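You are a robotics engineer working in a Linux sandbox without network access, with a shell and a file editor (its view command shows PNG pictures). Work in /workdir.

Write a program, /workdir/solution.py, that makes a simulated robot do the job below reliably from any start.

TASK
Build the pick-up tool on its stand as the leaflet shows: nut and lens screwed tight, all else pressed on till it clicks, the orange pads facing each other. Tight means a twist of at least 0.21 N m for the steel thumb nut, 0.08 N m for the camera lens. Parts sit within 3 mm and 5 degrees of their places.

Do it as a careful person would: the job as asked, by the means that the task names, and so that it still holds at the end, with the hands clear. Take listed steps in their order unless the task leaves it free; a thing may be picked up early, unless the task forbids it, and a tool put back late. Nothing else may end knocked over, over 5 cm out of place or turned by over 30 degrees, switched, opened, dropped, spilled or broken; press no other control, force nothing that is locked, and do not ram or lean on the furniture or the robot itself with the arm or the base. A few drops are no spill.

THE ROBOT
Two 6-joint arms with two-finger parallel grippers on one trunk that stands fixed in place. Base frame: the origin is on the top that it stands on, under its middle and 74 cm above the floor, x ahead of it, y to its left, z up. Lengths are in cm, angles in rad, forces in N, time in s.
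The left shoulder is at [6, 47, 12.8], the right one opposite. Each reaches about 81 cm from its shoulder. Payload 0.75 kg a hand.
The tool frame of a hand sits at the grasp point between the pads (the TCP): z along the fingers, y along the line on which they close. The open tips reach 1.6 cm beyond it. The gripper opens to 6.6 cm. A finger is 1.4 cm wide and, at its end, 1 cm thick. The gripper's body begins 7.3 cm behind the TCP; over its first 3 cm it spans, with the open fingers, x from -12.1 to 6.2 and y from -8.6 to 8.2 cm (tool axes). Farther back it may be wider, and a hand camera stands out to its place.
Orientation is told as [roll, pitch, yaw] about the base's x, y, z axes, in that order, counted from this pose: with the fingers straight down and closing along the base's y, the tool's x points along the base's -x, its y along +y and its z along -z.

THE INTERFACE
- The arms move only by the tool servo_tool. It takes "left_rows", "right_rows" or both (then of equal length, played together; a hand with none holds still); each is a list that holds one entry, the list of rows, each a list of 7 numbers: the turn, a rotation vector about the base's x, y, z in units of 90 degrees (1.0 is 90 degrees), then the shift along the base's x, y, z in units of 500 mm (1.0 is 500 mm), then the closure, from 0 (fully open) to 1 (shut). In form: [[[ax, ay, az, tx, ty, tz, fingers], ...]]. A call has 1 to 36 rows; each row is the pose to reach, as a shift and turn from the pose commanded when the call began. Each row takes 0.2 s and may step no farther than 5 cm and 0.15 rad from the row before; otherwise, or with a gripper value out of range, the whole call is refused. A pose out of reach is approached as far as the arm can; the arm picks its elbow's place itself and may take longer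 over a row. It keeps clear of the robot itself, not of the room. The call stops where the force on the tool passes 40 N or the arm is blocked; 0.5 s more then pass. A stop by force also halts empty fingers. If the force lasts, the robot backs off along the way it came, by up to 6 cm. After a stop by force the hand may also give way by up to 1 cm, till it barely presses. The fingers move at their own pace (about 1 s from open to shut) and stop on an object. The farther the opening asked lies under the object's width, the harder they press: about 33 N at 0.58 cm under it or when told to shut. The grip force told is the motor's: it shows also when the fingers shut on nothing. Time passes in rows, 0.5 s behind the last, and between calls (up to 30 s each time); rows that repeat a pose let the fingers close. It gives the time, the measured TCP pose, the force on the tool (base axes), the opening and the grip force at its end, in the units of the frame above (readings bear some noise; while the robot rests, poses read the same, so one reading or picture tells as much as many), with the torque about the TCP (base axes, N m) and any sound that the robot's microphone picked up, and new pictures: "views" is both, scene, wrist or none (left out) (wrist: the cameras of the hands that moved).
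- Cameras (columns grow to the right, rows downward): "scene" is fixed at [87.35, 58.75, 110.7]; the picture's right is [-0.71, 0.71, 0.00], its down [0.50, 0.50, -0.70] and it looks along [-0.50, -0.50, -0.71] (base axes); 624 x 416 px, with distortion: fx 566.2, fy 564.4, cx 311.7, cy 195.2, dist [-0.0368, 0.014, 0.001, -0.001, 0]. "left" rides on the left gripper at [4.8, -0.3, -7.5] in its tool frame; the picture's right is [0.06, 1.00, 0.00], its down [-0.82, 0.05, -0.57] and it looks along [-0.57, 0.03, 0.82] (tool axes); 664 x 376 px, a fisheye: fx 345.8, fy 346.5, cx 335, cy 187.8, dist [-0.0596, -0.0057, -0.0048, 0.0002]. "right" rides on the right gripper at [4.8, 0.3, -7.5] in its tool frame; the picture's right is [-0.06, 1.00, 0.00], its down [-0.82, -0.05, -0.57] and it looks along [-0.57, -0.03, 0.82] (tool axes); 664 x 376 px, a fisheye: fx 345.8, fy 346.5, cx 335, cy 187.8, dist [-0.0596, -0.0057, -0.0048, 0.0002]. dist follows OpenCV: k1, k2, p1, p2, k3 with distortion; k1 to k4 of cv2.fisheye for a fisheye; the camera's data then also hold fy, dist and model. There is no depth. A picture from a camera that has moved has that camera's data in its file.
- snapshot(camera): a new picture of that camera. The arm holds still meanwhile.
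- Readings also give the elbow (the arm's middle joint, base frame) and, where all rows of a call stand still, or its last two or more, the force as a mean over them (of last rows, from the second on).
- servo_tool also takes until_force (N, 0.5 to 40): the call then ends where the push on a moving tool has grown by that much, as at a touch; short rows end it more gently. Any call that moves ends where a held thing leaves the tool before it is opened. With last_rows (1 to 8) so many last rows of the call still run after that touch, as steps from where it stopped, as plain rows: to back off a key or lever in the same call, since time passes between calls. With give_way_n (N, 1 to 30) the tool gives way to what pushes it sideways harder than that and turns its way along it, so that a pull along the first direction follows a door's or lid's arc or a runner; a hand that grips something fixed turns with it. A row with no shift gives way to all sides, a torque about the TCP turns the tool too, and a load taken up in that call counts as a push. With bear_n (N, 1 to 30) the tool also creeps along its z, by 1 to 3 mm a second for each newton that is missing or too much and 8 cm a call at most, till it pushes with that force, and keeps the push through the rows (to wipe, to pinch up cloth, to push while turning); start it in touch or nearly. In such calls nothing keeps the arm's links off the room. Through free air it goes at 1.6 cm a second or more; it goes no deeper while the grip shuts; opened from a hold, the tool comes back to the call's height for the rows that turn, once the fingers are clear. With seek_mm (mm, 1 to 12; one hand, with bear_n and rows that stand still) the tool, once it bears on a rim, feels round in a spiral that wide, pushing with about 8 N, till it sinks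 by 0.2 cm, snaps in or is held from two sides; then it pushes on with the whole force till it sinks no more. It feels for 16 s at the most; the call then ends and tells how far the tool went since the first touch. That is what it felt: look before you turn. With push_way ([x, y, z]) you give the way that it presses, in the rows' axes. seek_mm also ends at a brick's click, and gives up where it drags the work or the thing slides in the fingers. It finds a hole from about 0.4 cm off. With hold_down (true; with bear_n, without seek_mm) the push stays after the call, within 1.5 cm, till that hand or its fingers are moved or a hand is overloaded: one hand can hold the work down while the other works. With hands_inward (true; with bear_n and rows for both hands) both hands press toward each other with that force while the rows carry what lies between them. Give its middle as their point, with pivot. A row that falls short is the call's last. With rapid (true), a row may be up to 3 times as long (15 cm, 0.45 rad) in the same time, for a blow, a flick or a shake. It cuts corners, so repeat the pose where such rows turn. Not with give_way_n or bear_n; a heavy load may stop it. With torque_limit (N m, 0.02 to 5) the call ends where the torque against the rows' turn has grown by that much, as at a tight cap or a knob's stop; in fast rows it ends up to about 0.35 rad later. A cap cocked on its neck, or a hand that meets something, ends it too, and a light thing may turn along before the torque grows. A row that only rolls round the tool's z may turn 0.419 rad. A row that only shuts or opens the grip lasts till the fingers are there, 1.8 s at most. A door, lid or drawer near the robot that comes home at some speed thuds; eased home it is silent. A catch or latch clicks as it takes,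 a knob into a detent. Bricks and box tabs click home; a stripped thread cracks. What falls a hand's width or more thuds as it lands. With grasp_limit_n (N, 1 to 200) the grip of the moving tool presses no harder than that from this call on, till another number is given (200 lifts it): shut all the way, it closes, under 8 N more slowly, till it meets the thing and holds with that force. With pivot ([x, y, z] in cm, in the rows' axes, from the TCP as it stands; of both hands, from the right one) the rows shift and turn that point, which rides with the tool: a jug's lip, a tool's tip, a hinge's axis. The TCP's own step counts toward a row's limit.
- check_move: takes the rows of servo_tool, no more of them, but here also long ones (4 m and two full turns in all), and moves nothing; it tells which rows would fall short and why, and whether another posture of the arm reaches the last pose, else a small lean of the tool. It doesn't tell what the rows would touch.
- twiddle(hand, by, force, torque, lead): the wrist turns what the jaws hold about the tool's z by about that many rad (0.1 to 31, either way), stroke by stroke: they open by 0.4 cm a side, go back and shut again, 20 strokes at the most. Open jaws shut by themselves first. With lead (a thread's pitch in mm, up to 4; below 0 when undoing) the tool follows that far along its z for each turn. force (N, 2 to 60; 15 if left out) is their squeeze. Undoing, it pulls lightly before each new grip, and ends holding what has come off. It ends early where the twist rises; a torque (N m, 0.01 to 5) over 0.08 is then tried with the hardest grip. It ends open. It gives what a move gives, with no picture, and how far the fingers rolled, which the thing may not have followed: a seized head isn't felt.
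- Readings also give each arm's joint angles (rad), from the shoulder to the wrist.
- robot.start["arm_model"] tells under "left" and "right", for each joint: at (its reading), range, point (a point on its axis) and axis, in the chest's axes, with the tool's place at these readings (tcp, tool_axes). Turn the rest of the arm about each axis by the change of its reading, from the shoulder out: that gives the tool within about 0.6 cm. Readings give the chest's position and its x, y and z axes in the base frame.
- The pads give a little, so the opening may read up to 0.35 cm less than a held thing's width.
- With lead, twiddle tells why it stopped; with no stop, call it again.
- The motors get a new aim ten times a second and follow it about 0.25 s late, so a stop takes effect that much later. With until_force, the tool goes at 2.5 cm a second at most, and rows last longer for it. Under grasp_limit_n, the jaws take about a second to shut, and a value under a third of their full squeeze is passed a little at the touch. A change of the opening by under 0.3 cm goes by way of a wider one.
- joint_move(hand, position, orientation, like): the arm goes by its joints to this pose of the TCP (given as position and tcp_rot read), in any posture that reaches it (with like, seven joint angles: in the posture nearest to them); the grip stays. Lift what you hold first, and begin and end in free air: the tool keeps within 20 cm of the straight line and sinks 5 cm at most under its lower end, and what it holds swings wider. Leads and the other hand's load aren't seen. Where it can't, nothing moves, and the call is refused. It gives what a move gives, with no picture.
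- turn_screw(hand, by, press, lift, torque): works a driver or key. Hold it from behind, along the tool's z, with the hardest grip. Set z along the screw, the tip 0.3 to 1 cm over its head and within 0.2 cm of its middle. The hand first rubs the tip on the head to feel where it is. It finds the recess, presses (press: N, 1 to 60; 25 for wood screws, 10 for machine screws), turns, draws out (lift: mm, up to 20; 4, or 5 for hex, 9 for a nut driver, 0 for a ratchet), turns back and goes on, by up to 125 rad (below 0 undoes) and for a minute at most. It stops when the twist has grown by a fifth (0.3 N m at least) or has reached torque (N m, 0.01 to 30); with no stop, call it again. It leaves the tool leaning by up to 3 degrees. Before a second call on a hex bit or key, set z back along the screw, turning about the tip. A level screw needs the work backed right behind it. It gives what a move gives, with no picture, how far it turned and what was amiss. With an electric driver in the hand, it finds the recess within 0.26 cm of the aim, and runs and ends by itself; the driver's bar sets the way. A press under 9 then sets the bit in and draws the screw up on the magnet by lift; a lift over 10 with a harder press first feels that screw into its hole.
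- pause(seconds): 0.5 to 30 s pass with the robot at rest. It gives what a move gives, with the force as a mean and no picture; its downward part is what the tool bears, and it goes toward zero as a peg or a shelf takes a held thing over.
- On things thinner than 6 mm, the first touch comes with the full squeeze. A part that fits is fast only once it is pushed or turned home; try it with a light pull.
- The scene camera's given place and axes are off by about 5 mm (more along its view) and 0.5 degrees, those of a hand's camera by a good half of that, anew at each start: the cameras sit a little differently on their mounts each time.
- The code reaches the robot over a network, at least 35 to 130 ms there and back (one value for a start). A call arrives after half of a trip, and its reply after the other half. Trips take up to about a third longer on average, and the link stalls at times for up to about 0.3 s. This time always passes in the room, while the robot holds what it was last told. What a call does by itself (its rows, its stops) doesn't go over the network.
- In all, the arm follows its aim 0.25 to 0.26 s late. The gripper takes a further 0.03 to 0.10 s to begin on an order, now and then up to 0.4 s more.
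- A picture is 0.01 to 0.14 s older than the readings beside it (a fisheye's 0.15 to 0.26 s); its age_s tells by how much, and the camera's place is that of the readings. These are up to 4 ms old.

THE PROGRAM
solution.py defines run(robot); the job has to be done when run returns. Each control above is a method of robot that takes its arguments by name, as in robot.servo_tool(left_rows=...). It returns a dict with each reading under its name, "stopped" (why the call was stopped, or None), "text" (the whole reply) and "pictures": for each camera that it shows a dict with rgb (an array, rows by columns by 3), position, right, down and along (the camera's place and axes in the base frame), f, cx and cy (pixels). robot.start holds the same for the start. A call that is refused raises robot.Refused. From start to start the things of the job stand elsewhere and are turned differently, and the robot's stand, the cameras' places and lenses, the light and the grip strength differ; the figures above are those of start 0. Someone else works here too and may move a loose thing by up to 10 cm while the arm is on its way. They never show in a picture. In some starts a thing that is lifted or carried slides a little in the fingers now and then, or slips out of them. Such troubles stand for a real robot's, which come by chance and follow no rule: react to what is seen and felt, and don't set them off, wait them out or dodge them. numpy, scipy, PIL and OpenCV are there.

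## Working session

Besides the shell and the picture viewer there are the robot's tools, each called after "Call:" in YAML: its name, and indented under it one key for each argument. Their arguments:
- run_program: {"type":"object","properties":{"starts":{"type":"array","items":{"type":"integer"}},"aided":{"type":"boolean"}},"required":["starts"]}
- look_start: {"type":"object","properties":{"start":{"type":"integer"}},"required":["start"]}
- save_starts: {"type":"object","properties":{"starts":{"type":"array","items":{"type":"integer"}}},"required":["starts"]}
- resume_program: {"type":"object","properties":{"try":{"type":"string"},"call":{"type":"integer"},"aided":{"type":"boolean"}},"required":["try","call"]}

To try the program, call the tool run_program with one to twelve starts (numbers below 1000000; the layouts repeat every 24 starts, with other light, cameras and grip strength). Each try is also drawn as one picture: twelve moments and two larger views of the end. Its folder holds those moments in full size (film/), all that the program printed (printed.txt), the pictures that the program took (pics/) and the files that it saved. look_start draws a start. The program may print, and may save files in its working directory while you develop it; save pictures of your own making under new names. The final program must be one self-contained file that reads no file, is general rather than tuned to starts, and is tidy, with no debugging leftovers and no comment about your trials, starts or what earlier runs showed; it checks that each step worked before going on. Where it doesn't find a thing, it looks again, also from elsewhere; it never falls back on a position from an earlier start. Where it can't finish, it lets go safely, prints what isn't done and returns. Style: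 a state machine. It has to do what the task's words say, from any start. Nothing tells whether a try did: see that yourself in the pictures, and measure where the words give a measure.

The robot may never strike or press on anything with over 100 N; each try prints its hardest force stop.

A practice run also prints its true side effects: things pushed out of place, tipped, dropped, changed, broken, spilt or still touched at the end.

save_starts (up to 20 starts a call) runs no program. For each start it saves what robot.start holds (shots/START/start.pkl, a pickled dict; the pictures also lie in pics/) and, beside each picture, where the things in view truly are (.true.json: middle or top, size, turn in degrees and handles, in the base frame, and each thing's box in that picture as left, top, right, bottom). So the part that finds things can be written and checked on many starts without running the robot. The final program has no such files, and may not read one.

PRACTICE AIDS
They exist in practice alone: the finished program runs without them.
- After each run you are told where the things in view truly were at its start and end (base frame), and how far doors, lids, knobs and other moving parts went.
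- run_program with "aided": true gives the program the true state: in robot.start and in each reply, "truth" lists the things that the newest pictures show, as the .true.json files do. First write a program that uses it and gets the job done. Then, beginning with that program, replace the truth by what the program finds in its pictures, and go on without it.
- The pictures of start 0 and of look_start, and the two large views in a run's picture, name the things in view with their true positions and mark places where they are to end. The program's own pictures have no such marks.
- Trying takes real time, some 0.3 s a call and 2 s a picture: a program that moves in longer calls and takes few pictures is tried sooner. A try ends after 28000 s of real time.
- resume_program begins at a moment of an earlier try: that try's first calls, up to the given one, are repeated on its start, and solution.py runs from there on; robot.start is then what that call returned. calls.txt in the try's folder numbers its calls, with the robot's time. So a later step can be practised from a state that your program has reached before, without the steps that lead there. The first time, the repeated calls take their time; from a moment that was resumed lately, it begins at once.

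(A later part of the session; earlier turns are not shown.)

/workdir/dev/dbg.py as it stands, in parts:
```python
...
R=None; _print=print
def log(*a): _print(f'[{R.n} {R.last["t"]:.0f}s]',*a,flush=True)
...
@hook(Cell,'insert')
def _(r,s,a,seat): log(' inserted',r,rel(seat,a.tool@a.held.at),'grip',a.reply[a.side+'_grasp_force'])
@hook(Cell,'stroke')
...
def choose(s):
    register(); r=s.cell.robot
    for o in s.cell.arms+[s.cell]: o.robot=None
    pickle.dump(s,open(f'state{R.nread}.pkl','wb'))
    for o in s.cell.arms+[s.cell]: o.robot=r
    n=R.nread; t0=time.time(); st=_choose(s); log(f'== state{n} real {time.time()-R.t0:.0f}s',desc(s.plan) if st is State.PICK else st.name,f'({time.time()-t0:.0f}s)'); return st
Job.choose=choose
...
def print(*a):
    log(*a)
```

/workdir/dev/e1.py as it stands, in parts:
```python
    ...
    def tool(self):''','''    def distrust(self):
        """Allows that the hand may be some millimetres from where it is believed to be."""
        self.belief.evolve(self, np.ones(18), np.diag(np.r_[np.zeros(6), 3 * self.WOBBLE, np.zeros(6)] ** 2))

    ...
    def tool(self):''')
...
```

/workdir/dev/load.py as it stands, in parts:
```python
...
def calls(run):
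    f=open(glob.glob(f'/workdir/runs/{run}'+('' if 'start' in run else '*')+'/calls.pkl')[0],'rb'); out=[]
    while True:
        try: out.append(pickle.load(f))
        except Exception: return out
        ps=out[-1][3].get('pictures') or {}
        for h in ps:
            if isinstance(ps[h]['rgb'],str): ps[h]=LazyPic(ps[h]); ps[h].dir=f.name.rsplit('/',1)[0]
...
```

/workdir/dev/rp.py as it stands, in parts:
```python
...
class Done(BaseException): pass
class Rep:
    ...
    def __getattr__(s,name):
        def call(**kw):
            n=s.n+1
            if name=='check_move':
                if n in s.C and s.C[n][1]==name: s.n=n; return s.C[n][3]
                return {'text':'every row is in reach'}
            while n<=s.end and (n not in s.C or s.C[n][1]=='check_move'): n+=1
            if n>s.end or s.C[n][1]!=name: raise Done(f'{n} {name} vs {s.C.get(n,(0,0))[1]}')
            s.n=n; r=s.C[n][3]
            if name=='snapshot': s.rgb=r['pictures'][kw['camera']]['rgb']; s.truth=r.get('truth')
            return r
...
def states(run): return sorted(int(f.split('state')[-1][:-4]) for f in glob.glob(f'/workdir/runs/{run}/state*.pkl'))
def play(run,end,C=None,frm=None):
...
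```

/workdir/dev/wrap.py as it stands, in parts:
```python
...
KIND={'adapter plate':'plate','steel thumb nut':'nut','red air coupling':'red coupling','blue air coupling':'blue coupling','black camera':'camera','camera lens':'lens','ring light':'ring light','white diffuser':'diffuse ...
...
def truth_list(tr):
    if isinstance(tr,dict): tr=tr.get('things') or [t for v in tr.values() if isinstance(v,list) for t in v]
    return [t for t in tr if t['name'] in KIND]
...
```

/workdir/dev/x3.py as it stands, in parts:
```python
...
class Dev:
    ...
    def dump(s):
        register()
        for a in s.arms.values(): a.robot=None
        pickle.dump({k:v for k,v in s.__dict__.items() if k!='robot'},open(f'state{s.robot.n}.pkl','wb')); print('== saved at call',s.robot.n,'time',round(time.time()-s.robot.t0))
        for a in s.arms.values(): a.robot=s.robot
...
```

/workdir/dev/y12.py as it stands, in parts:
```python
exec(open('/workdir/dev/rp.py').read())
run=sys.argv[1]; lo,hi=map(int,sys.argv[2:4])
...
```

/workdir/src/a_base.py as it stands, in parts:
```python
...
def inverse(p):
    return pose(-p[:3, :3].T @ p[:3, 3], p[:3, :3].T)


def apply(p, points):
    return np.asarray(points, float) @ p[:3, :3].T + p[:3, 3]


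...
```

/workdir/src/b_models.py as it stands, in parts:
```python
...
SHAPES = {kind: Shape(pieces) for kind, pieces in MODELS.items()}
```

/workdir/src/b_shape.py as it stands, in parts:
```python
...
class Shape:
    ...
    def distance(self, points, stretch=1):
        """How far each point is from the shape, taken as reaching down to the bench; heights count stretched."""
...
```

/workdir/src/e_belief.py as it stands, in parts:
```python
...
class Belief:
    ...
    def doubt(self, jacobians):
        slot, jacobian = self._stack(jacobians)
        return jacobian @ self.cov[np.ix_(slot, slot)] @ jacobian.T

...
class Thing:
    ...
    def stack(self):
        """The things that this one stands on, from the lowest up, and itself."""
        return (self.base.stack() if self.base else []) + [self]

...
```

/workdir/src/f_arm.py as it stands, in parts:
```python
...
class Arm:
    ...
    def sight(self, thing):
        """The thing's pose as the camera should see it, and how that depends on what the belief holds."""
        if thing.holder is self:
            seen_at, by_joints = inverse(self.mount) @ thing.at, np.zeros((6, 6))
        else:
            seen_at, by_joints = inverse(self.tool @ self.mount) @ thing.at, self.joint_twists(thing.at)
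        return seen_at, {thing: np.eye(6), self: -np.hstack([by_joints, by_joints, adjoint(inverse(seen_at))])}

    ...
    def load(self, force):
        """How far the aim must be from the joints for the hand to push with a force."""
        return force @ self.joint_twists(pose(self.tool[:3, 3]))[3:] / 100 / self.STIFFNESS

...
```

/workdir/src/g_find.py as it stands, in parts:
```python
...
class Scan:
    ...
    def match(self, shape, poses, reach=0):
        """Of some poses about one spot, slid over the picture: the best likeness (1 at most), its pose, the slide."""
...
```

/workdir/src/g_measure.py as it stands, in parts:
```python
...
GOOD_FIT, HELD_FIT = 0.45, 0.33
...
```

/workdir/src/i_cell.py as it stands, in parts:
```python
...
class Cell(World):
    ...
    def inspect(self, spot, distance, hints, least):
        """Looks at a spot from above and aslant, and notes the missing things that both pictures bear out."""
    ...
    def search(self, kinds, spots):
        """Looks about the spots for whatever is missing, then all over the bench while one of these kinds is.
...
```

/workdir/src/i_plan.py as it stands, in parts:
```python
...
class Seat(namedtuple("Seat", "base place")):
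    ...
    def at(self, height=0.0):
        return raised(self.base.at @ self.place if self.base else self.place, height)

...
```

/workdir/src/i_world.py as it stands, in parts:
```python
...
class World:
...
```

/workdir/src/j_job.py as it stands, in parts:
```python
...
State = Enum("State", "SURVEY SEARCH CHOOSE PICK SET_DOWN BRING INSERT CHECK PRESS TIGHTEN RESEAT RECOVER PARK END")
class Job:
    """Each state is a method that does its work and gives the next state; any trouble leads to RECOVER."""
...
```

View /workdir/v/m.png

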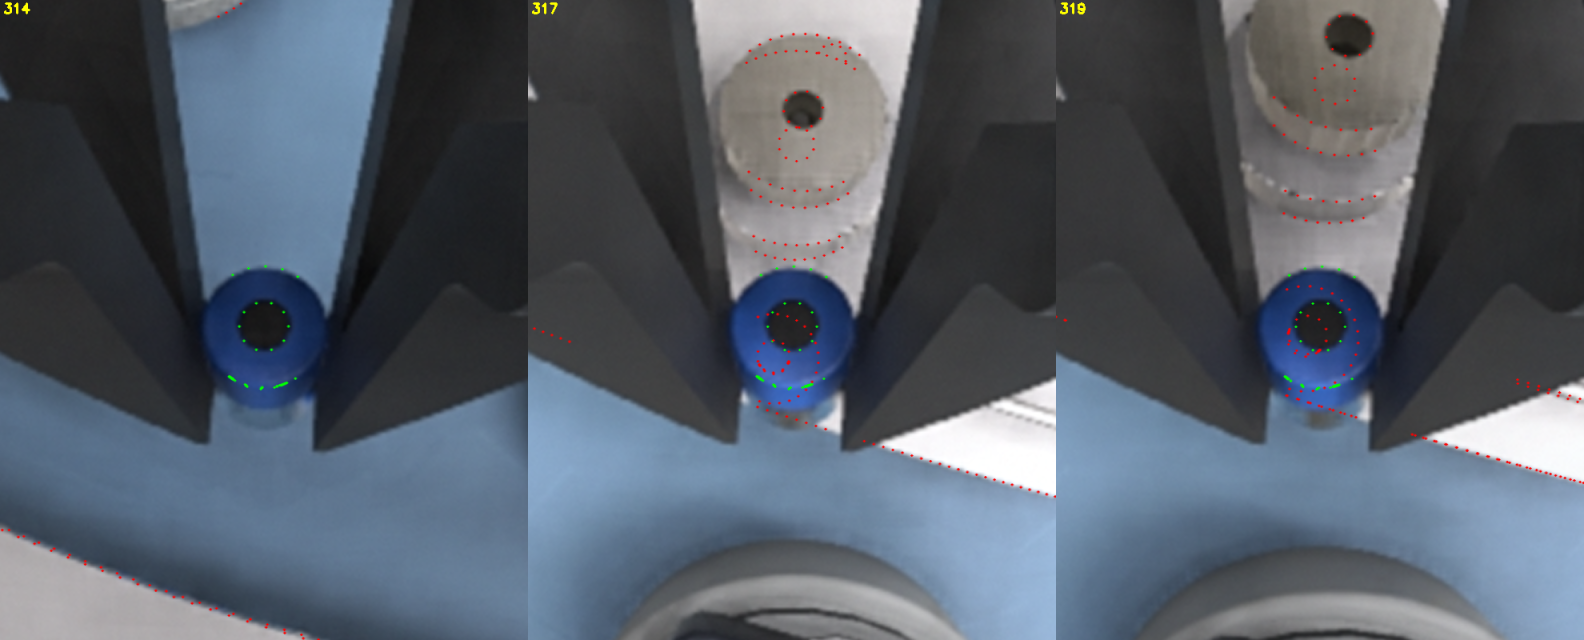

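```bash
cd /workdir; cat src/c_view.py; cat dev/y2.py dev/y6.py; grep -h "SLID" runs/048_start*/log.txt | wc -l
```

```text
# ----------------------------------------------------------------------------------------
# Pictures, and fitting a model's edges to them
# ----------------------------------------------------------------------------------------


class Lens:
    """The fisheye model of a hand's camera."""

    def __init__(self, picture):
        self.focal = np.array([picture["f"], picture["fy"]], float)
        self.centre = np.array([picture["cx"], picture["cy"]], float)
        self.dist = np.array(picture["dist"], float)
        self.height, self.width = picture["rgb"].shape[:2]
        self.angles = np.linspace(0, 1.25, 600)
        self.radii = self._radius(self.angles)
        self.grid = np.dstack(np.meshgrid(np.arange(self.width), np.arange(self.height))).astype(float)
        self.grid_rays = self.rays(self.grid)

    def _radius(self, angle):
        s = angle * angle
        k = self.dist
        return angle * (1 + s * (k[0] + s * (k[1] + s * (k[2] + s * k[3]))))

    def project(self, points):
        r = np.hypot(points[..., 0], points[..., 1]) + 1e-12
        scale = self._radius(np.minimum(np.arctan2(r, points[..., 2]), 1.4)) / r
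        return points[..., :2] * scale[..., None] * self.focal + self.centre

    def rays(self, pixels):
        d = (np.asarray(pixels, float) - self.centre) / self.focal
        r = np.hypot(d[..., 0], d[..., 1]) + 1e-12
        angle = np.interp(r, self.radii, self.angles)
        return np.concatenate([d * (np.sin(angle) / r)[..., None], np.cos(angle)[..., None]], -1)


def sample(image, pixels, how=cv2.INTER_LINEAR):
    """The image's values at an array of pixel positions; zero outside it."""
    rows = np.asarray(pixels, np.float32).reshape(-1, 2)
    padded = np.zeros((-(-max(len(rows), 1) // 256) * 256, 2), np.float32)
    padded[:len(rows)] = rows
    values = cv2.remap(image, padded.reshape(-1, 256, 2), None, how)
    return values.reshape(len(padded), -1)[:len(rows)].reshape(np.shape(pixels)[:-1] + image.shape[2:])


class View:
    """One picture of a hand's camera, with its colours scaled so that the bench has a set colour."""

    FINGER = [[(0.55, -0.03, 1.65), (-0.6, -0.03, 1.65), (0.55, 0.15, 1.65), (-0.9, -0.03, -6.5),
               (0.9, 3.3, -3.8), (0.9, 3.3, -7.0), (1.3, 0.0, -7.0)],
              [(1.3, 0.7, -3.6), (2.0, 0.7, -3.9), (2.9, 0.7, -5.2), (1.3, 3.2, -3.6), (2.0, 2.6, -3.9),
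               (2.9, 2.3, -5.2), (2.9, 0.1, -7.4), (2.9, 4.0, -7.4), (0.9, 0.0, -6.0)]]

    def __init__(self, picture, lens, mount, opening):
        self.lens = lens
        self.clear = self._clear_part(mount, opening, (-1, 1))
        rgb = picture["rgb"].astype(np.float32)
        some = rgb[::4, ::4][self.clear[::4, ::4] > 0]
        bluish = some[(some[:, 2] > 1.12 * some[:, 0] + 4) & (some[:, 1] > some[:, 0]) & (some[:, 1] > 70)]
        bench = np.median(bluish if len(bluish) > 200 else some, axis=0)
        self.image = rgb * (TABLE_COLOUR / bench).astype(np.float32)
        smooth = cv2.GaussianBlur(self.image, (0, 0), 0.6)
        self.slope_x = cv2.Scharr(smooth, cv2.CV_32F, 1, 0, scale=1 / 32)
        self.slope_y = cv2.Scharr(smooth, cv2.CV_32F, 0, 1, scale=1 / 32)

    def between_jaws(self):
        """The same view for a part that the jaws cannot hide, as it lies wholly between them."""
        view = copy(self)
        view.clear = self._clear_part()
        return view

    def _clear_part(self, mount=None, opening=0.0, sides=()):
        """The part of the picture that neither the fingers nor the lens's rim hide."""
        lens = self.lens
        clear = (lens.grid_rays[..., 2] > np.cos(1.03)).astype(np.uint8)
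        share = np.linspace(0, 1, 8)[:, None, None, None]
        for side, corners in product(sides, self.FINGER):
            corners = apply(inverse(mount), (np.array(corners) + (0, opening / 2, 0)) * (1, side, 1))
            pixels = lens.project(corners[:, None] * share + corners * (1 - share)).reshape(-1, 2)
            cv2.fillConvexPoly(clear, cv2.convexHull(pixels.round().astype(np.int32)), 0)
        return cv2.erode(clear, np.ones((7, 7), np.uint8), borderValue=0)


class Outline:
    """The edge points of a shape that a view can see, with the colour step expected across each."""

    def __init__(self, view, shape, seen_at, hiders=(), on_table=False, up=Z):
        lens = view.lens
        back = inverse(seen_at)
        eye = back[:3, 3]
        points, along = shape.edges(eye)
        local = apply(seen_at, points)
        pixels = lens.project(local)
        keep = sample(view.clear, pixels, cv2.INTER_NEAREST) > 0
        points, along, local, pixels = points[keep], along[keep], local[keep], pixels[keep]
        distance = np.linalg.norm(local, axis=1)
        keep = shape.cast(eye, unit(points - eye))[0] > distance - 0.08
        stretch = lens.project(local + 0.01 * along @ seen_at[:3, :3].T) - pixels
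        normals = unit(stretch)[:, ::-1] * (1, -1)
        sides, depths, colours = [], [], []
        for side in (-1, 1):
            reach, piece, face, light = shape.shade(eye, lens.rays(pixels + side * 1.2 * normals) @ seen_at[:3, :3], up)
            colours.append(np.where(np.isfinite(reach)[:, None], blend(FACE_COLOURS[shape.material[piece]], light), TABLE_COLOUR))
            sides.append(np.where(np.isfinite(reach), shape.material[piece] * 3 + face, -1))
            depths.append(np.minimum(reach, 1e3))
            for other, other_at in hiders:
                rays = lens.rays(pixels + side * 3 * normals) @ other_at[:3, :3]
                keep &= other.cast(inverse(other_at)[:3, 3], rays)[0] > distance
        keep &= (sides[0] != sides[1]) | (np.abs(depths[0] - depths[1]) > 1)
        known = (sides[0] // 3 != sides[1] // 3) & (on_table | (np.minimum(*sides) >= 0))
        contrast = (colours[1] - colours[0]) * known[:, None]
        self.contrast = (unit(contrast) * (np.linalg.norm(contrast, axis=1, keepdims=True) > 60))[keep]
        self.weight = np.minimum(np.linalg.norm(stretch, axis=1) * 100 * shape.step / 4, 1)[keep]
        self.points, self.pixels, self.normals = points[keep], pixels[keep], normals[keep]

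    def strength(self, view, shifts):
        """How strong a matching edge the picture has at each point, for each shift of the points."""
        at = self.pixels[:, None] + shifts
        slope = (sample(view.slope_x, at) * self.normals[:, :1, None]
                 + sample(view.slope_y, at) * self.normals[:, 1:, None])
        size = np.linalg.norm(slope, axis=2)
        agree = np.einsum("nsc,nc->ns", slope, self.contrast) / (size + 1e-6)
        agree = np.where(self.contrast.any(1)[:, None], np.clip(0.6 + agree, 0.1, 1), 1)
        return size * agree * (sample(view.clear, at, cv2.INTER_NEAREST) > 0)


def pixel_jacobian(lens, seen_at, points):
    """How the points' pixels move with a twist of the shape."""
    local = apply(seen_at, points)
    pixels = lens.project(local)
    by_shift = np.stack([(lens.project(local + 1e-4 * seen_at[:3, k]) - pixels) / 1e-4 for k in range(3)], 2)
    return np.concatenate([np.cross(points[:, None], by_shift), by_shift], 2)


class Fit:
    """A shape's pose in a camera's frame, refined on the picture's edges from a guess with a covariance."""

    NOISE = 1.2

    def __init__(self, view, shape, guess, doubt, search=0, hiders=(), on_table=False, start=None, up=Z):
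        self.view, self.guess, self.prior = view, guess, np.linalg.inv(doubt)
        self.seen_at = guess if start is None else start
        self.information, self.pull, self.support, self.count = np.zeros((6, 6)), np.zeros(6), 0.0, 0.0
        for stage, widths in enumerate([()] * bool(search) + [(4, 3, 2.5, 2), (2, 1.5, 1.2, 1), (1, 0.8, 0.7, 0.7)]):
            self.outline = Outline(view, shape, self.seen_at, hiders, on_table, up)
            if len(self.outline.points) < 8:
                self.support = 0.0
                return
            if widths:
                self._refine(widths)
            else:
                self._search(search)
        self.doubt = np.linalg.inv(self.prior + self.information)

    def _search(self, reach):
        """Slides the whole outline over the picture and takes the best place."""
        outline = self.outline
        steps = np.arange(-reach, reach + 0.1, 1.5)
        shifts = np.dstack(np.meshgrid(steps, steps)).reshape(-1, 2)
        few = np.linspace(0, len(outline.points) - 1, min(160, len(outline.points))).astype(int)
        for name in ("points", "pixels", "normals", "contrast", "weight"):
            setattr(outline, name, getattr(outline, name)[few])
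        strength = outline.strength(self.view, shifts)
        score = outline.weight @ (strength / (strength + 8))
        best = shifts[np.argmax(score * (1 - 0.15 * (shifts ** 2).sum(1) / reach ** 2))]
        jacobian = pixel_jacobian(self.view.lens, self.seen_at, outline.points).reshape(-1, 6) / np.sqrt(len(few))
        wanted = np.tile(best, len(few)) / np.sqrt(len(few))
        step = np.linalg.solve(jacobian.T @ jacobian + self.prior, jacobian.T @ wanted)
        self.seen_at = moved(self.seen_at, step)

    def _refine(self, widths):
        outline, lens = self.outline, self.view.lens
        offsets = np.arange(-2.5 * widths[0] - 1, 2.5 * widths[0] + 1.1, 0.5)
        profile = outline.strength(self.view, outline.normals[:, None] * offsets[:, None])
        before, here, after = profile[:, :-2], profile[:, 1:-1], profile[:, 2:]
        peak = (here > before) & (here >= after) & (here > 1.5)
        place = offsets[1:-1] + 0.25 * (before - after) / np.minimum(before - 2 * here + after, -1e-6) * peak
        worth = peak * here ** 2 / (here ** 2 + 6.0 ** 2)
        for width in widths:
            jacobian = np.einsum("nk,nkj->nj", outline.normals, pixel_jacobian(lens, self.seen_at, outline.points))
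            now = ((lens.project(apply(self.seen_at, outline.points)) - outline.pixels) * outline.normals).sum(1)
            miss = place - now[:, None]
            belief = worth * np.exp(-0.5 * (miss / width) ** 2)
            total = belief.sum(1) + 1e-9
            weight = outline.weight * total / (total + 0.25)
            residual = (belief * miss).sum(1) / total
            scaled = jacobian.T * weight / max(self.NOISE, width) ** 2
            self.information = scaled @ jacobian
            step = np.linalg.solve(self.information + self.prior,
                                   scaled @ residual + self.prior @ twist_between(self.seen_at, self.guess))
            self.pull = scaled @ residual - self.information @ step
            self.seen_at = moved(self.seen_at, step)
        self.count = outline.weight.sum()
        self.support = outline.weight @ belief.max(1) / self.count
exec(open('/workdir/dev/load.py').read())
D=pickle.load(open('v/held.pkl','rb'))
def view_of(d,cls=View):
    p=dict(d['pic']); p['rgb']=np.ascontiguousarray(cv2.imread(p['rgb'])[...,::-1]); k=(p['f'],p['cx'])
    if k not in _L: _L[k]=Lens(p)
    v=cls(p,_L[k],d['mount'],d['opening']); v.rgb=p['rgb']; return v
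if __name__=='__main__' and len(sys.argv)>1:
    F=[d for d in D if d['kind']==sys.argv[1]]
    sel=[d for d in F if f"{d['run'][-2:]}.{d['n']}" in sys.argv[2:]] or F[::len(F)//12][:12]
    ims=[]
    for d in sel:
        v=view_of(d); im=np.ascontiguousarray(v.rgb[...,::-1]).copy()
        z=4; c=(335,215); w,h=110,130
        im=cv2.resize(im[c[1]-h//2:c[1]+h//2,c[0]-w//2:c[0]+w//2],None,fx=z,fy=z,interpolation=cv2.INTER_CUBIC)
        m=cv2.resize(v.clear[c[1]-h//2:c[1]+h//2,c[0]-w//2:c[0]+w//2],None,fx=z,fy=z,interpolation=cv2.INTER_NEAREST)
        cs,_=cv2.findContours(m,cv2.RETR_LIST,cv2.CHAIN_APPROX_NONE); cv2.drawContours(im,cs,-1,(255,255,0),1)
        ims.append(im)
    mont(ims,4,'v/m.png',.9,[f"{d['run'][-2:]}.{d['n']} z{d['at'][2,3]:.1f}" for d in sel])
exec(open('/workdir/dev/y5.py').read().split("\nif __name__")[0])
rng=np.random.default_rng(0)
for kind in sys.argv[1:]:
    S=[d for d in D if d['kind']==kind and d['tilt']<12]; S=S[::max(1,len(S)//(30 if kind in('finger','cup') else 14))]
    res={}
    for d in S:
        v=view_of(d); w=nojaw(v)
        a,t=fake(d,v,d['at']); f=max(hyps(a,w,t,looseness(t),(-.2,0,.2),(0,-4,4)),key=lambda f:f.support); ref=d['mount']@f.seen_at
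        for name,(s,p) in dict(none=(0,0),up4=(.4,0),up8p=(.8,8),up13=(1.3,0),dn5=(-.5,-5)).items():
            at0=pose(rng.normal(0,.08,3)*(1,0,1)+Z*s,turn(Y*p*DEG))@ref
            a,t=fake(d,v,at0); L=looseness(t); tight=try_fit(a,w,t); H=hyps(a,w,t,3*L,np.arange(-1.6,.9,.4),(-8,0,8)); wide=max(H,key=lambda f:f.support)
            guess,jac=a.sight(t); miss=twist_between(guess,wide.seen_at); sur=miss@np.linalg.solve(a.belief.doubt(jac)+getattr(wide,'doubt',np.eye(6)),miss)
            for m,ok in dict(tight=False,m04=wide.support>tight.support+.04,m02=wide.support>tight.support+.02,sur=wide.support>tight.support+(.01 if sur>12 else .04)).items():
                a,t=fake(d,v,at0); f=tight
                if ok and wide.support>HELD_FIT+.05: a.belief.evolve(t,np.ones(6),3*L); f=wide
                if f.support>HELD_FIT: take_in(a,t,f)
                e=(t.at-ref)[:3,3]; res.setdefault((name,m),[]).append((abs(e[0]),abs(e[2]),f.support))
    print(kind,len(S))
    for name in dict.fromkeys(k[0] for k in res):
        print('  ',name.ljust(5),' | '.join('%s bad %2d x%.2f z%.2f s%.2f'%(m,((r:=np.array(res[name,m]))[:,:2].max(1)>.2).sum(),*np.percentile(r[:,:2],75,axis=0),np.median(r[:,2])) for m in ('tight','m04','m02','sur')),flush=True)
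95
```

```bash
cd /workdir; cat > dev/z3.py <<'E'
import re,glob,sys
for f in sorted(glob.glob(f'/workdir/runs/{sys.argv[1]}_start*/log.txt')):
    cur=''
    for l in open(f):
        m=re.search(r'== state\d+ real \d+s ([a-zA-Z ]+?) [\[(]',l)
        if m: cur=m.group(1)
        m=re.match(r'\[(\d+) .*SLID (.*)',l)
        if m: print(f.split('/')[-2][9:],m[1],cur,re.sub(r' +',' ',m[2]))
E
python3 dev/z3.py 048
```

```text
147 332 red coupling [ 2.36 0.18 -4.3 ] [-2.21 0.74 -0. ]
147 699 cup [-4.75 -0.23 3.07] [-4.17 -7.17 -0. ]
147 706 cup [ 3.06 0.04 -0.55] [ 4.29 7.2 -0. ]
147 746 cup [-5.12 -0.29 3.3 ] [-8.37 -2.13 -0. ]
147 750 cup [ 3.46 0.15 -0.17] [ 9.99 2.44 -0. ]
147 762 cup [-2.39 -0.06 -1.61] [-8.96 -2.23 0. ]
147 841 finger [-0.62 -0.71 1.24] [-0.67 3.32 -0.36]
147 844 finger [ 1.58 0.64 -4.75] [0.68 5.37 0.08]
147 931 finger [ 0.26 -0.25 3.1 ] [-0.23 -2.11 0.27]
147 934 finger [ 1.03 -0.35 -2.69] [-0.3 5.02 0.35]
147 1073 ring light [ 0.32 0.03 -9.63] [-0.14 -0.05 0. ]
148 92 plate [-3.09 -0.13 -0.1 ] [ -7.13 -10.34 2.11]
148 357 vacuum block [-0.03 -0.08 4.81] [-0.19 -0.47 -0.07]
148 473 lens [ 0.19 0.02 -3.57] [ 0.28 0.64 -0. ]
148 634 cup [-0.54 -0.11 1.55] [-2.28 1.08 -0. ]
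148 648 cup [-1.73 0.08 -0.09] [ 4.56 -2.36 0. ]
148 813 finger [-1.77 -0.01 1.51] [0.15 0.31 0.75]
148 831 finger [ 3.36 -0.1 -5.46] [ 0.09 7.64 -1.12]
148 839 finger [-1.26 -0.29 -0.91] [-0.67 -2.73 0.12]
148 851 finger [ 1.96 -0.13 -8.18] [-0.32 4.53 -0.09]
148 964 ring light [ 0.66 -0.06 -7.95] [0.17 0.22 0. ]
151 305 blue coupling [-7.96 -0.25 0.64] [14.6 -4.22 0. ]
151 308 blue coupling [-3.21 0.43 -1.18] [ 7.54 -0.86 0. ]
151 313 blue coupling [3.09 0.38 0.4 ] [-6.06 2.54 0. ]
151 397 blue coupling [-1.31 0.01 2.7 ] [-1.17 0.54 0. ]
151 578 lens [-0. 0.14 -4.37] [0.74 0.21 0. ]
151 748 cup [-0.62 0.01 1.39] [-1.41 1.38 0. ]
151 761 cup [-2.12 -0.03 2.27] [ 1.11 -1.83 -0. ]
151 767 cup [ 0.64 -0.02 -1.57] [-0.15 -0.91 0. ]
151 778 cup [-1.44 -1.51 -1.71] [-2.83 -5.29 0. ]
151 824 cup [-0.43 -1.36 3.51] [-0.64 4.23 0. ]
151 836 cup [-1.97 0.04 -0.23] [-4.06 -4.59 0. ]
151 975 ring light [ 0.95 0.02 -6.42] [ 0.32 -0.08 -0. ]
152 585 cup [-2.09 0.01 3.32] [-0.44 -2.01 -0. ]
152 601 cup [-2.71 -0.77 0.8 ] [ 3.58 6.07 -0. ]
152 650 cup [-0.5 -0.01 1.66] [1.79 1.29 0. ]
152 665 cup [-1.57 -0.13 -0.28] [-3.76 -3.32 -0. ]
152 771 finger [-1.72 -0.51 6.16] [ 0.75 7.84 -0.17]
152 774 finger [ 1.59 0.27 -6.52] [-0.18 -4.88 -0.81]
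152 869 ring light [ 0.07 0.04 -6.02] [-0.08 0.89 -0. ]
153 83 plate [ 0.18 -0.64 4.25] [ 0.99 -1.22 -0.73]
153 85 plate [-0.31 0.56 1.65] [-0.49 1.35 -0.3 ]
153 303 red coupling [ 1.29 0.15 -1.86] [-0.8 0.44 0. ]
153 342 vacuum block [0.23 0. 5.17] [ 0.08 -0.79 -0.15]
153 442 lens [0.07 0.02 6.82] [-0.05 0.24 0. ]
153 458 lens [ 0.7 0.06 -3.34] [-0.24 -0.75 -0. ]
153 578 cup [-1.18 -0.19 2.05] [-1. 0.92 0. ]
153 754 cup [-1.4 0. 0.78] [ 0.13 0.01 -0. ]
153 944 ring light [ 0.99 0.04 -7.62] [ 0.7 0.32 -0. ]
154 314 blue coupling [-6.78 1. 0.27] [ 4.96 -12.56 -0. ]
154 341 blue coupling [9.64 0.6 1.67] [ 1.51 -2.4 0. ]
154 346 blue coupling [0.57 1.62 0.39] [ 1.95 1.89 -0. ]
154 406 blue coupling [ 0.95 -0.09 1.33] [-0.92 -5.21 0. ]
154 409 blue coupling [-2.04 -0.21 5.77] [ 2.63 13.4 -0. ]
154 457 blue coupling [ 1.35 -0.11 1.6 ] [-0.1 -0.62 -0. ]
154 500 blue coupling [-7.22 -0.26 0.13] [-10.47 -9.96 -0. ]
154 563 blue coupling [ 0.39 -0.17 -2.04] [-0.03 5.27 0. ]
154 604 blue coupling [-6.85 -0.43 -1.67] [12.82 -8.11 -0. ]
154 630 blue coupling [6.77 0.11 1.24] [-3. 1.97 0. ]
154 635 blue coupling [ -1.9 0.05 -10.88] [ 20.99 -12.68 -0. ]
154 1071 lens [ 2.21 0.16 -1.74] [-0.07 2.21 -0. ]
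154 1074 lens [-4.56 -0.09 3.01] [-0.33 -9.2 0. ]
154 1129 lens [ 0.86 0.06 -2.59] [-0.07 -0.16 0. ]
154 1311 cup [-1.15 -0.37 1.95] [-1.65 -1.56 0. ]
154 1497 ring light [ 1.4 0.03 -7.77] [-0.07 0.88 0. ]
160 636 cup [-2.86 0.09 -0.99] [ 2.16 -8.91 -0. ]
160 649 cup [ 0.47 -0.18 -3.36] [ 0.52 -3.32 -0. ]
160 678 cup [-1.56 0.16 1.78] [-0.8 0.16 -0. ]
160 685 cup [ 2.24 0.16 -0.33] [ 4.56 -3.15 -0. ]
160 1134 ring light [-0.01 0.04 -6.56] [ 0.23 -0.15 0. ]
161 452 lens [ 1.01 0.03 -3.31] [ 0.19 -0.17 0. ]
161 589 cup [-4.49 0.11 1.83] [-9.48 -2.74 -0. ]
161 591 cup [ 3.54 -0.25 0.21] [10.46 4.07 0. ]
161 630 cup [-1.74 -0.06 2.61] [ 0.97 2.22 -0. ]
161 647 cup [-1.43 0.15 -1.57] [-2.15 -7.61 0. ]
161 781 ring light [-0.64 0.1 -8.99] [-0.19 -0.98 -0. ]
162 493 lens [ 0.63 0.01 -2.18] [ 0.37 -0.13 -0. ]
162 704 cup [ 0.48 0.05 -1.6 ] [ 1.96 -0.55 0. ]
162 864 ring light [ 0.23 0. -8.07] [-0.17 0.39 0. ]
163 111 finger [ 1.56 -1.26 0.29] [-0.3 3.34 3.24]
163 114 finger [-1.03 0.8 1.39] [ 0.32 -0.42 15.38]
163 763 gripper body [ 6.72 -0.04 -5.24] [-14. -0.08 0.48]
163 846 lens [ 0.57 -0.21 -2.32] [ 1.11 -0.19 0. ]
163 1289 cup [-4.34 0.09 0.81] [ 9.77 -0.18 -0. ]
163 1293 cup [ 4. 0.03 -1.64] [-8.87 0.06 0. ]
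163 1340 cup [-3.1 0.69 -0.64] [9.4 1.94 0. ]
163 1575 ring light [ 0.8 0.01 -6.21] [0.59 0.21 0. ]
163 1624 diffuser [-0.02 -0.05 4.06] [-0.29 2.33 0. ]
165 250 blue coupling [-1.53 -0.14 1.91] [-0.36 -0.22 0. ]
165 255 blue coupling [ 0.95 -0.12 -1.73] [-0.16 0.12 -0. ]
165 356 gripper body [-0.93 0.04 14.62] [-0.11 -0.16 0.76]
165 442 lens [ 0.57 0.01 -1.85] [1.31 0.66 0. ]
165 611 cup [-1.28 -0.1 1.39] [ 0.6 0.2 -0. ]
165 765 ring light [-0.34 -0.04 2.5 ] [ 0.81 3.81 -0. ]
165 783 ring light [ 0.52 -0.03 -6.88] [-0.07 -0.32 0. ]
```

```bash
cd /workdir; cat dev/y1.py dev/y5.py | head -70; python3 - <<'E'
import pickle,collections
D=pickle.load(open('/workdir/v/held.pkl','rb')); print(len(D),collections.Counter(d['kind'] for d in D)); print({k:(v if not hasattr(v,'shape') and k!='pic' else '...') for k,v in D[5].items()})
E
```

```text
exec(open('/workdir/dev/load.py').read())
D=pickle.load(open('v/held.pkl','rb'))
from collections import Counter
print(Counter(d['kind'] for d in D))
F=[d for d in D if d['kind']=='finger']
for d in F:
    at=d['at']; print(d['run'],d['n'],d['h'][0],'w%.2f'%d['opening'],'pos',at[:3,3].round(2),'zax',at[:3,2].round(2),'xax',at[:3,0].round(1),'tilt',d['tilt'])
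exec(open('/workdir/dev/y4.py').read().split("\nif __name__")[0])
def hyps(arm,view,thing,loose,slides,pitches):
    out=[]
    for s in slides:
        for p in pitches:
            ch=pose(Z*s,turn(Y*p*DEG)); guess,jac=arm.sight(thing); doubt=arm.belief.doubt(jac)+model_doubt(thing.shape,guess)+loose
            out.append(Fit(view,thing.shape,guess,doubt,0,(),False,inverse(arm.mount)@ch@thing.at,(arm.tool@thing.at)[2,:3]))
    return out
if __name__=='__main__':
    kind=sys.argv[1]; ims=[];names=[]
    for d in [d for d in D if d['kind']==kind and d['tilt']<12]:
        v=view_of(d); w=nojaw(v)
        f=fit(w,d,d['at'],spread([1.5,4,1.5],[.15,.1,.15])); ref=d['mount']@f.seen_at
        a,t=fake(d,v,ref); H=hyps(a,w,t,4*looseness(t),np.arange(-1.5,1.6,.3),(0,-10,10))
        E=[(h.support,(d['mount']@h.seen_at-ref)[:3,3],h) for h in H]
        good=max([s for s,e,h in E if np.abs(e).max()<.2],default=0); s,e,h=max([x for x in E if np.abs(x[1]).max()>=.2],key=lambda x:x[0])
        if s>good-.03:
            print(d['run'],d['n'],'ref %.2f good %.2f other %.2f'%(f.support,good,s),e,'ref-truth',(ref-d['at'])[:3,3],flush=True)
            ims.append(draw(w,[(SHAPES[kind],f.seen_at,(0,255,0)),(SHAPES[kind],h.seen_at,(0,0,255))],(330,500))); names.append(f"{d['run'][-2:]}.{d['n']}")
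    mont(ims[:15],5,'v/m.png',1,names[:15])
788 Counter({'cup': 133, 'plate': 118, 'finger': 99, 'lens': 69, 'nut': 68, 'vacuum block': 46, 'blue coupling': 45, 'gripper body': 45, 'ring light': 45, 'red coupling': 44, 'camera': 44, 'diffuser': 32})
{'run': '045_start72', 'n': 253, 'h': 'right', 'kind': 'plate', 'pic': '...', 'mount': '...', 'opening': 3.76, 'tool': '...', 'at': '...', 'tilt': 2}
```

```bash
cd /workdir; cp -r src src_bak14; cat > dev/z4.py <<'E'
# replays whole runs, recording every observation of a held part
exec(open('/workdir/dev/rp.py').read())
import inspect
OUT=[]; cur={}
_lift=Cell.lift
def lift(s,plan):
    a,p=plan.arm,plan.part; at=inverse(a.tool)@p.at; at[1,3]-=(at@plan.grip)[1,3]
    cur.update(at0=at,id=a.robot.n,grip=plan.grip); return _lift(s,plan)
Cell.lift=lift
_obs=World.observe
def obs(s,a,loose=()):
    if not a.held: return _obs(s,a,loose)
    t=a.held; pre=t.at.copy(); sh=_obs(s,a,loose); n=sh.view.n; R=a.robot
    fr=inspect.stack()[1]; tr=truth_list(R.truth or [])
    def tru(kind,at):
        c=apply(at,SHAPES[kind].middle); return min((x for x in tr if KIND[x['name']]==kind),key=lambda x:np.linalg.norm(c-x['centre']),default=None)
    hull=apply(a.sight(t)[0],t.shape.hull)
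    hid=[(o.kind,a.sight(o)[0]) for o in s.things if o is not t and o.holder is None and o.shape.distance(apply(inverse(a.sight(o)[0]),hull)).min()<.5]
    pic=dict(R.C[n][3]['pictures'][a.side]); pic['rgb']=f'/workdir/runs/{RUN}/'+pic['rgb']
    OUT.append(dict(run=RUN,n=n,id=cur['id'],at0=cur['at0'],grip=cur['grip'],kind=t.kind,h=a.side,phase=fr.function,line=fr.lineno,pic=pic,mount=a.mount,opening=a.opening,tool=a.tool,pre=pre,at=t.at.copy(),support=t.support,
        mount_cov=a.belief.doubt({a:np.hstack([np.zeros((6,12)),np.eye(6)])}),truth=tru(t.kind,a.tool@t.at),hiders=hid,force=a.reply[a.side+'_grasp_force'],
        statics=[(o.kind,o.at.copy(),tru(o.kind,o.at)) for o in s.things if o is not t and o.support>GOOD_FIT]))
    return sh
World.observe=obs
_choose=Job.choose
def choose(s):
    if s.chosen: raise Done('next')
    s.chosen=True; return _choose(s)
Job.choose=choose; Job.chosen=False
Job.search=lambda s:State.CHOOSE
for RUN in sys.argv[1:]:
    C=calls(RUN); S=states(RUN); OUT.clear()
    L=open(f'/workdir/runs/{RUN}/log.txt').read()
    for n,m in zip(S,S[1:]):
        if f'state{n} real' not in L or 'RESEAT' in L.split(f'state{n} real')[1].split('\n')[0]: continue
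        k=len(OUT)
        try: j,R=play(RUN,m,C,frm=n+1)
        except Exception as e: print('ERR',RUN,n,repr(e)); continue
        print(RUN,n,len(OUT)-k,j.why if hasattr(j,'why') else '',flush=True)
    pickle.dump(OUT,open(f'/workdir/v/held_{RUN}.pkl','wb'))
E
export OMP_NUM_THREADS=1 OPENBLAS_NUM_THREADS=1
nohup python3 dev/z4.py 048_start154 048_start147 048_start152 048_start160 048_start161 048_start165 > v/z4a.txt 2>&1 &
nohup python3 dev/z4.py 048_start151 048_start148 048_start163 048_start153 048_start162 > v/z4b.txt 2>&1 &
sleep 100; cat v/z4a.txt v/z4b.txt; cat src/i_plan.py
```

```text
048_start154 69 0 98 joint_move vs servo_tool
048_start154 131 4 300 snapshot vs snapshot
Trouble: the blue coupling does not go in.
048_start154 299 5 next
048_start154 367 0 398 joint_move vs servo_tool
048_start154 429 2 next
Trouble: the blue coupling does not go in.
048_start154 480 5 next
048_start154 540 2 next
Trouble: the blue coupling does not go in.
Trouble: the blue coupling has shifted too far in the hand.
048_start154 589 6 next
048_start154 703 3 742 snapshot vs snapshot
048_start154 741 3 779 snapshot vs snapshot
048_start154 778 3 815 snapshot vs snapshot
048_start151 37 0 56 joint_move vs servo_tool
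048_start151 91 4 286 snapshot vs snapshot
048_start151 285 0 298 joint_move vs snapshot
Trouble: the right arm stopped on its way.
048_start151 334 0 next
048_start151 363 0 385 joint_move vs snapshot
048_start151 411 3 445 snapshot vs snapshot
048_start151 444 3 476 snapshot vs snapshot
048_start151 475 3 509 snapshot vs snapshot
048_start151 508 3 546 snapshot vs snapshot
048_start151 545 4 676 snapshot vs snapshot
Trouble: the cup does not go in.
048_start151 688 7 791 snapshot vs snapshot
# ----------------------------------------------------------------------------------------
# Choosing the hand and the grip for a part
# ----------------------------------------------------------------------------------------


class Seat(namedtuple("Seat", "base place")):
    """A pose on a thing, or on the bench if there is no base."""

    def at(self, height=0.0):
        return raised(self.base.at @ self.place if self.base else self.place, height)

    def turned(self, angle):
        return Seat(self.base, self.place @ flat(0, 0, 0, angle))


Plan = namedtuple("Plan", "cost arm part grip width seat")
LEANS = (0, -12, 12, -24, 24, -36)
DUCKING_LEANS = (-48, -52, -56, -60)
STEEP_LEANS = (28, 32, 36, *DUCKING_LEANS)
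NARROW = ("vacuum block", "gripper body", "finger")


def priced(plans, price):
    """The plans that have a price, with it added to their cost; the cheapest first."""
    plans = (plan._replace(cost=plan.cost + price(plan)) for plan in plans)
    return sorted((plan for plan in plans if plan.cost < np.inf), key=lambda plan: plan.cost)


def key_of(arm, tool):
    return (arm, *np.round(tool[:3].ravel(), 2))


@cache
def over_bench(lean):
    """A leaning hand, as low as it may go."""
    tool = downward(0, 0, 0, 0, lean * DEG)
    return raised(tool, -min(apply(tool, jaw_points(2))[:, 2].min() - 0.1, apply(tool, BODY_POINTS)[:, 2].min() - 0.7))


def puttings(kind, grip):
    """The best way each to put a held part down so that it will stand, lie, or stay upside down: cost and pose."""
    shape, best = SHAPES[kind], {}
    rests = [(tilt_of(poses[0]), 10 * DEG) for poses in resting_poses(kind)]
    rests[0] = (0.0, max(4 * DEG, shape.tipping - 17 * DEG))
    for lean in range(-88, 37, 4):
        at = over_bench(lean) @ inverse(grip)
        for tilt, margin in rests:
            if abs(tilt_of(at) - tilt) < margin:
                drop, turnings = at[2, 3] + shape.lowest(at[:3, :3]), round(tilt / (90 * DEG))
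                cost = 20 * turnings + abs(tilt_of(at) - tilt) / (4 * DEG) + 4 * max(drop, 0)
                if drop < 1.2 * shape.radius - 0.3 and cost < best.get(turnings, [np.inf])[0]:
                    best[turnings] = cost, flat(*-apply(at, shape.middle)[:2], max(-drop, 0)) @ at
    return best.values()


class Planner:
    """Plans for one part, among the things as they stand now or among other obstacles."""

    def __init__(self, cell, part, obstacles=None):
        self.cell, self.part, self.how = cell, part, HANDLING[part.kind]
        self.obstacles = obstacles or cell.obstacles()
        self.picking_costs, self.onward_costs, self.verdicts = {}, {}, {}

    def mounting(self, seat, detour):
        """The best way to put the part on a seat, or to move it first if that saves more than the cost of a detour."""
        leans = LEANS[:1] if self.part.kind in THREADS else LEANS
        placings = priced(self.holds(flat(0, 0), leans, seat), self.placing_cost)
        turned = [plan._replace(grip=flat(0, 0, 0, angle) @ plan.grip, seat=seat.turned(-angle))
                  for plan in placings for angle in self.how.turns if tilt_of(self.part.at) < 30 * DEG]
        direct = self.best_allowed(priced(turned, self.picking_cost))
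        if not placings or direct and direct.cost < placings[0].cost + detour + 4:
            return direct
        move = self.best_allowed(priced(self.movings(placings), lambda plan: detour))
        return min(filter(None, (direct, move)), key=lambda plan: plan.cost, default=None)

    def moving(self):
        """The best way to put the part on a free spot."""
        return self.best_allowed(self.movings([]))

    def gripping(self):
        """The best way to grip the part where it is."""
        return self.best_allowed(self.picks())

    def ducking(self):
        """The best way to grip the part where it is, from under a wider one that overhangs it."""
        holds = self.holds(self.part.at, DUCKING_LEANS, Seat(None, self.part.at))
        return self.best_allowed(priced([plan._replace(grip=plan.grip @ flat(0.9, 0)) for plan in holds], self.picking_cost))

    def picks(self):
        """The ways to take the part as it is; a standing finger may be taken askew, as the jaws turn it square."""
        at = self.part.at
        skews = (0, -20, 20) if self.part.kind == "finger" and at[2, 2] > 0.8 else (0,)
        return priced(self.holds(at, LEANS + STEEP_LEANS, Seat(None, at), skews), self.picking_cost)

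    def holds(self, at, leans, seat, skews=(0,)):
        """The ways to hold the part if it stands so; leaning costs, and so does gripping a narrow part askew or endwise."""
        kind = self.part.kind
        return [Plan(min((lean / 12) ** 2, abs(lean) / 6) + abs(skew) / 4 + 3 * (kind in NARROW and at[2, 2] > 0.8 > abs(grip[1, 1])),
                     arm, self.part, grip, width, seat)
                for lean, skew in product(leans, skews) for grip, width in grips(kind, at, lean * DEG, skew * DEG)
                for arm in self.cell.arms]

    def picking_cost(self, plan):
        """The cost of taking the part so; dearer where a like try has failed."""
        tool = self.part.at @ plan.grip
        key = key_of(plan.arm, tool)
        if key not in self.picking_costs:
            failures = sum(arm is plan.arm and np.sum(was[:3, :3] * tool[:3, :3]) > 2.8 for arm, was in self.cell.failed)
            opening = min(plan.width + 1.2, FULL_OPENING)
            self.picking_costs[key] = hand_cost(plan.arm, tool, opening, self.obstacles) + 3 * failures
        return self.picking_costs[key]

    def placing_cost(self, plan):
        """The cost of holding the part on its seat; the camera should see the stand, and a thread needs room to turn."""
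        arm, kind, tool = plan.arm, self.part.kind, plan.seat.at() @ plan.grip
        cost = strain(arm, raised(tool, self.how.entry + 1))
        if cost == np.inf:
            return cost
        opening, obstacles = plan.width + 0.8, self.cell.obstacles(self.part, more=[Thing(kind, plan.seat.at())])
        cost += hand_cost(arm, tool, opening, obstacles)
        if plan.seat.base:
            points = [(x, y, STAND_TOP) for x in range(-9, 10, 3) for y in (-4, 0, 4)]
            pixels = arm.lens.project(apply(inverse(tool @ arm.mount) @ self.cell.all_of("stand")[0].at, points))
            cost += 1.5 * (1 - np.mean((pixels > (60, 0)).all(1) & (pixels < (600, 230)).all(1)))
        if plan.seat.base and kind in THREADS and cost < np.inf:
            cost += 3 * strain(arm, raised(tool, 2))
            cost += sum(hand_cost(arm, tool @ flat(0, 0, 0, roll), opening + 0.3, obstacles) for roll in (-0.9, 0.9)) / 4
        return cost

    def guard_cost(self, arm, tool):
        """A cost for a pose that the robot's guard against meeting itself barely allows; infinite if it does not."""
        key = key_of(arm, tool)
        if key not in self.verdicts and len(self.verdicts) < 90:
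            allowed = self.cell.allowed
            self.verdicts[key] = np.inf if not allowed(arm, tool) else 0 if allowed(arm, tool, 0.7) else 4
        return self.verdicts.get(key, np.inf)

    def best_allowed(self, plans):
        best = None
        for plan in plans:
            if best and plan.cost >= best.cost:
                break
            cost = plan.cost
            for at in (self.part.at, plan.seat.at()):
                cost += self.guard_cost(plan.arm, at @ plan.grip) if cost < np.inf else 0
            if cost < (best.cost if best else np.inf):
                best = plan._replace(cost=cost)
        return best

    def free_spots(self):
        """Spots all over the bench where the part can be put, each with a cost for its nearness to other things."""
        obstacles, spots = self.cell.obstacles(self.part), []
        grid = [np.array([[x, y, 0.2]]) for x in range(14, 37, 2) for y in range(-30, 31, 2)]
        rooms = [min(obstacles.room(spot, 0.1), obstacles.surroundings.room(spot) - 4) - self.part.shape.radius for spot in grid]
        costs = [max(0, 6 - room) + np.hypot(spot[0, 0] - 24, spot[0, 1] / 2) / 10 for room, spot in zip(rooms, grid)]
        for k in np.argsort(costs):
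            if rooms[k] > 1 and len(spots) < 14 and all(np.linalg.norm(grid[k][0, :2] - spot) > 5 for _, spot in spots):
                spots.append((costs[k], grid[k][0, :2]))
        return spots

    def onward_cost(self, spot, at, stands, placings):
        """How hard it would be to go on from where the part is put down: to mount it, or else to stand it up."""
        yaw = yaw_of(at) if stands else np.arctan2(at[1, 2], at[0, 2])
        key = (*spot, round(yaw / (15 * DEG)), stands)
        if key not in self.onward_costs:
            if stands:
                period = 2 * np.pi / len(self.how.turns)
                yaws = [yaw + period * round(wrap(yaw_of(plan.seat.at()) - yaw) / period) for plan in placings]
                costs = [plan.cost + strain(plan.arm, flat(*spot, 0, yaw) @ plan.grip) for plan, yaw in zip(placings, yaws)]
            else:
                costs = [hand_cost(arm, downward(*spot, 2, yaw, 28 * DEG), 3, self.obstacles) for arm in self.cell.arms]
            self.onward_costs[key] = min(min(costs, default=0), 40)
        return self.onward_costs[key]

    def movings(self, placings):
        """The ways to put the part on a free spot, more upright than it is if that can be, and handy for what follows."""
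        placings = [plan for arm in self.cell.arms for plan in [plan for plan in placings if plan.arm is arm][:6]]
        ways = sorted(((plan.cost + cost, at, plan) for plan in self.picks() for cost, at in puttings(self.part.kind, plan.grip)),
                      key=lambda way: way[0])
        spots, plans, taken = self.free_spots(), [], []
        for cost, at, plan in ways:
            if taken.count(plan.arm) < 6 and len(self.verdicts) < 70 and self.guard_cost(plan.arm, self.part.at @ plan.grip) < np.inf:
                taken.append(plan.arm)
                for crowding, spot in spots:
                    for place in (flat(*spot, 0, yaw) @ at for yaw in ROUND[::2]):
                        if strain(plan.arm, place @ plan.grip) < 5:
                            onward = self.onward_cost(spot, place, cost - plan.cost < 20, placings)
                            plans.append(plan._replace(cost=cost + crowding + onward, seat=Seat(None, place)))
        likely = sorted(plans, key=lambda plan: plan.cost + 2 * strain(plan.arm, plan.seat.place @ plan.grip))
        return priced(likely[:250], self.placing_cost)
```

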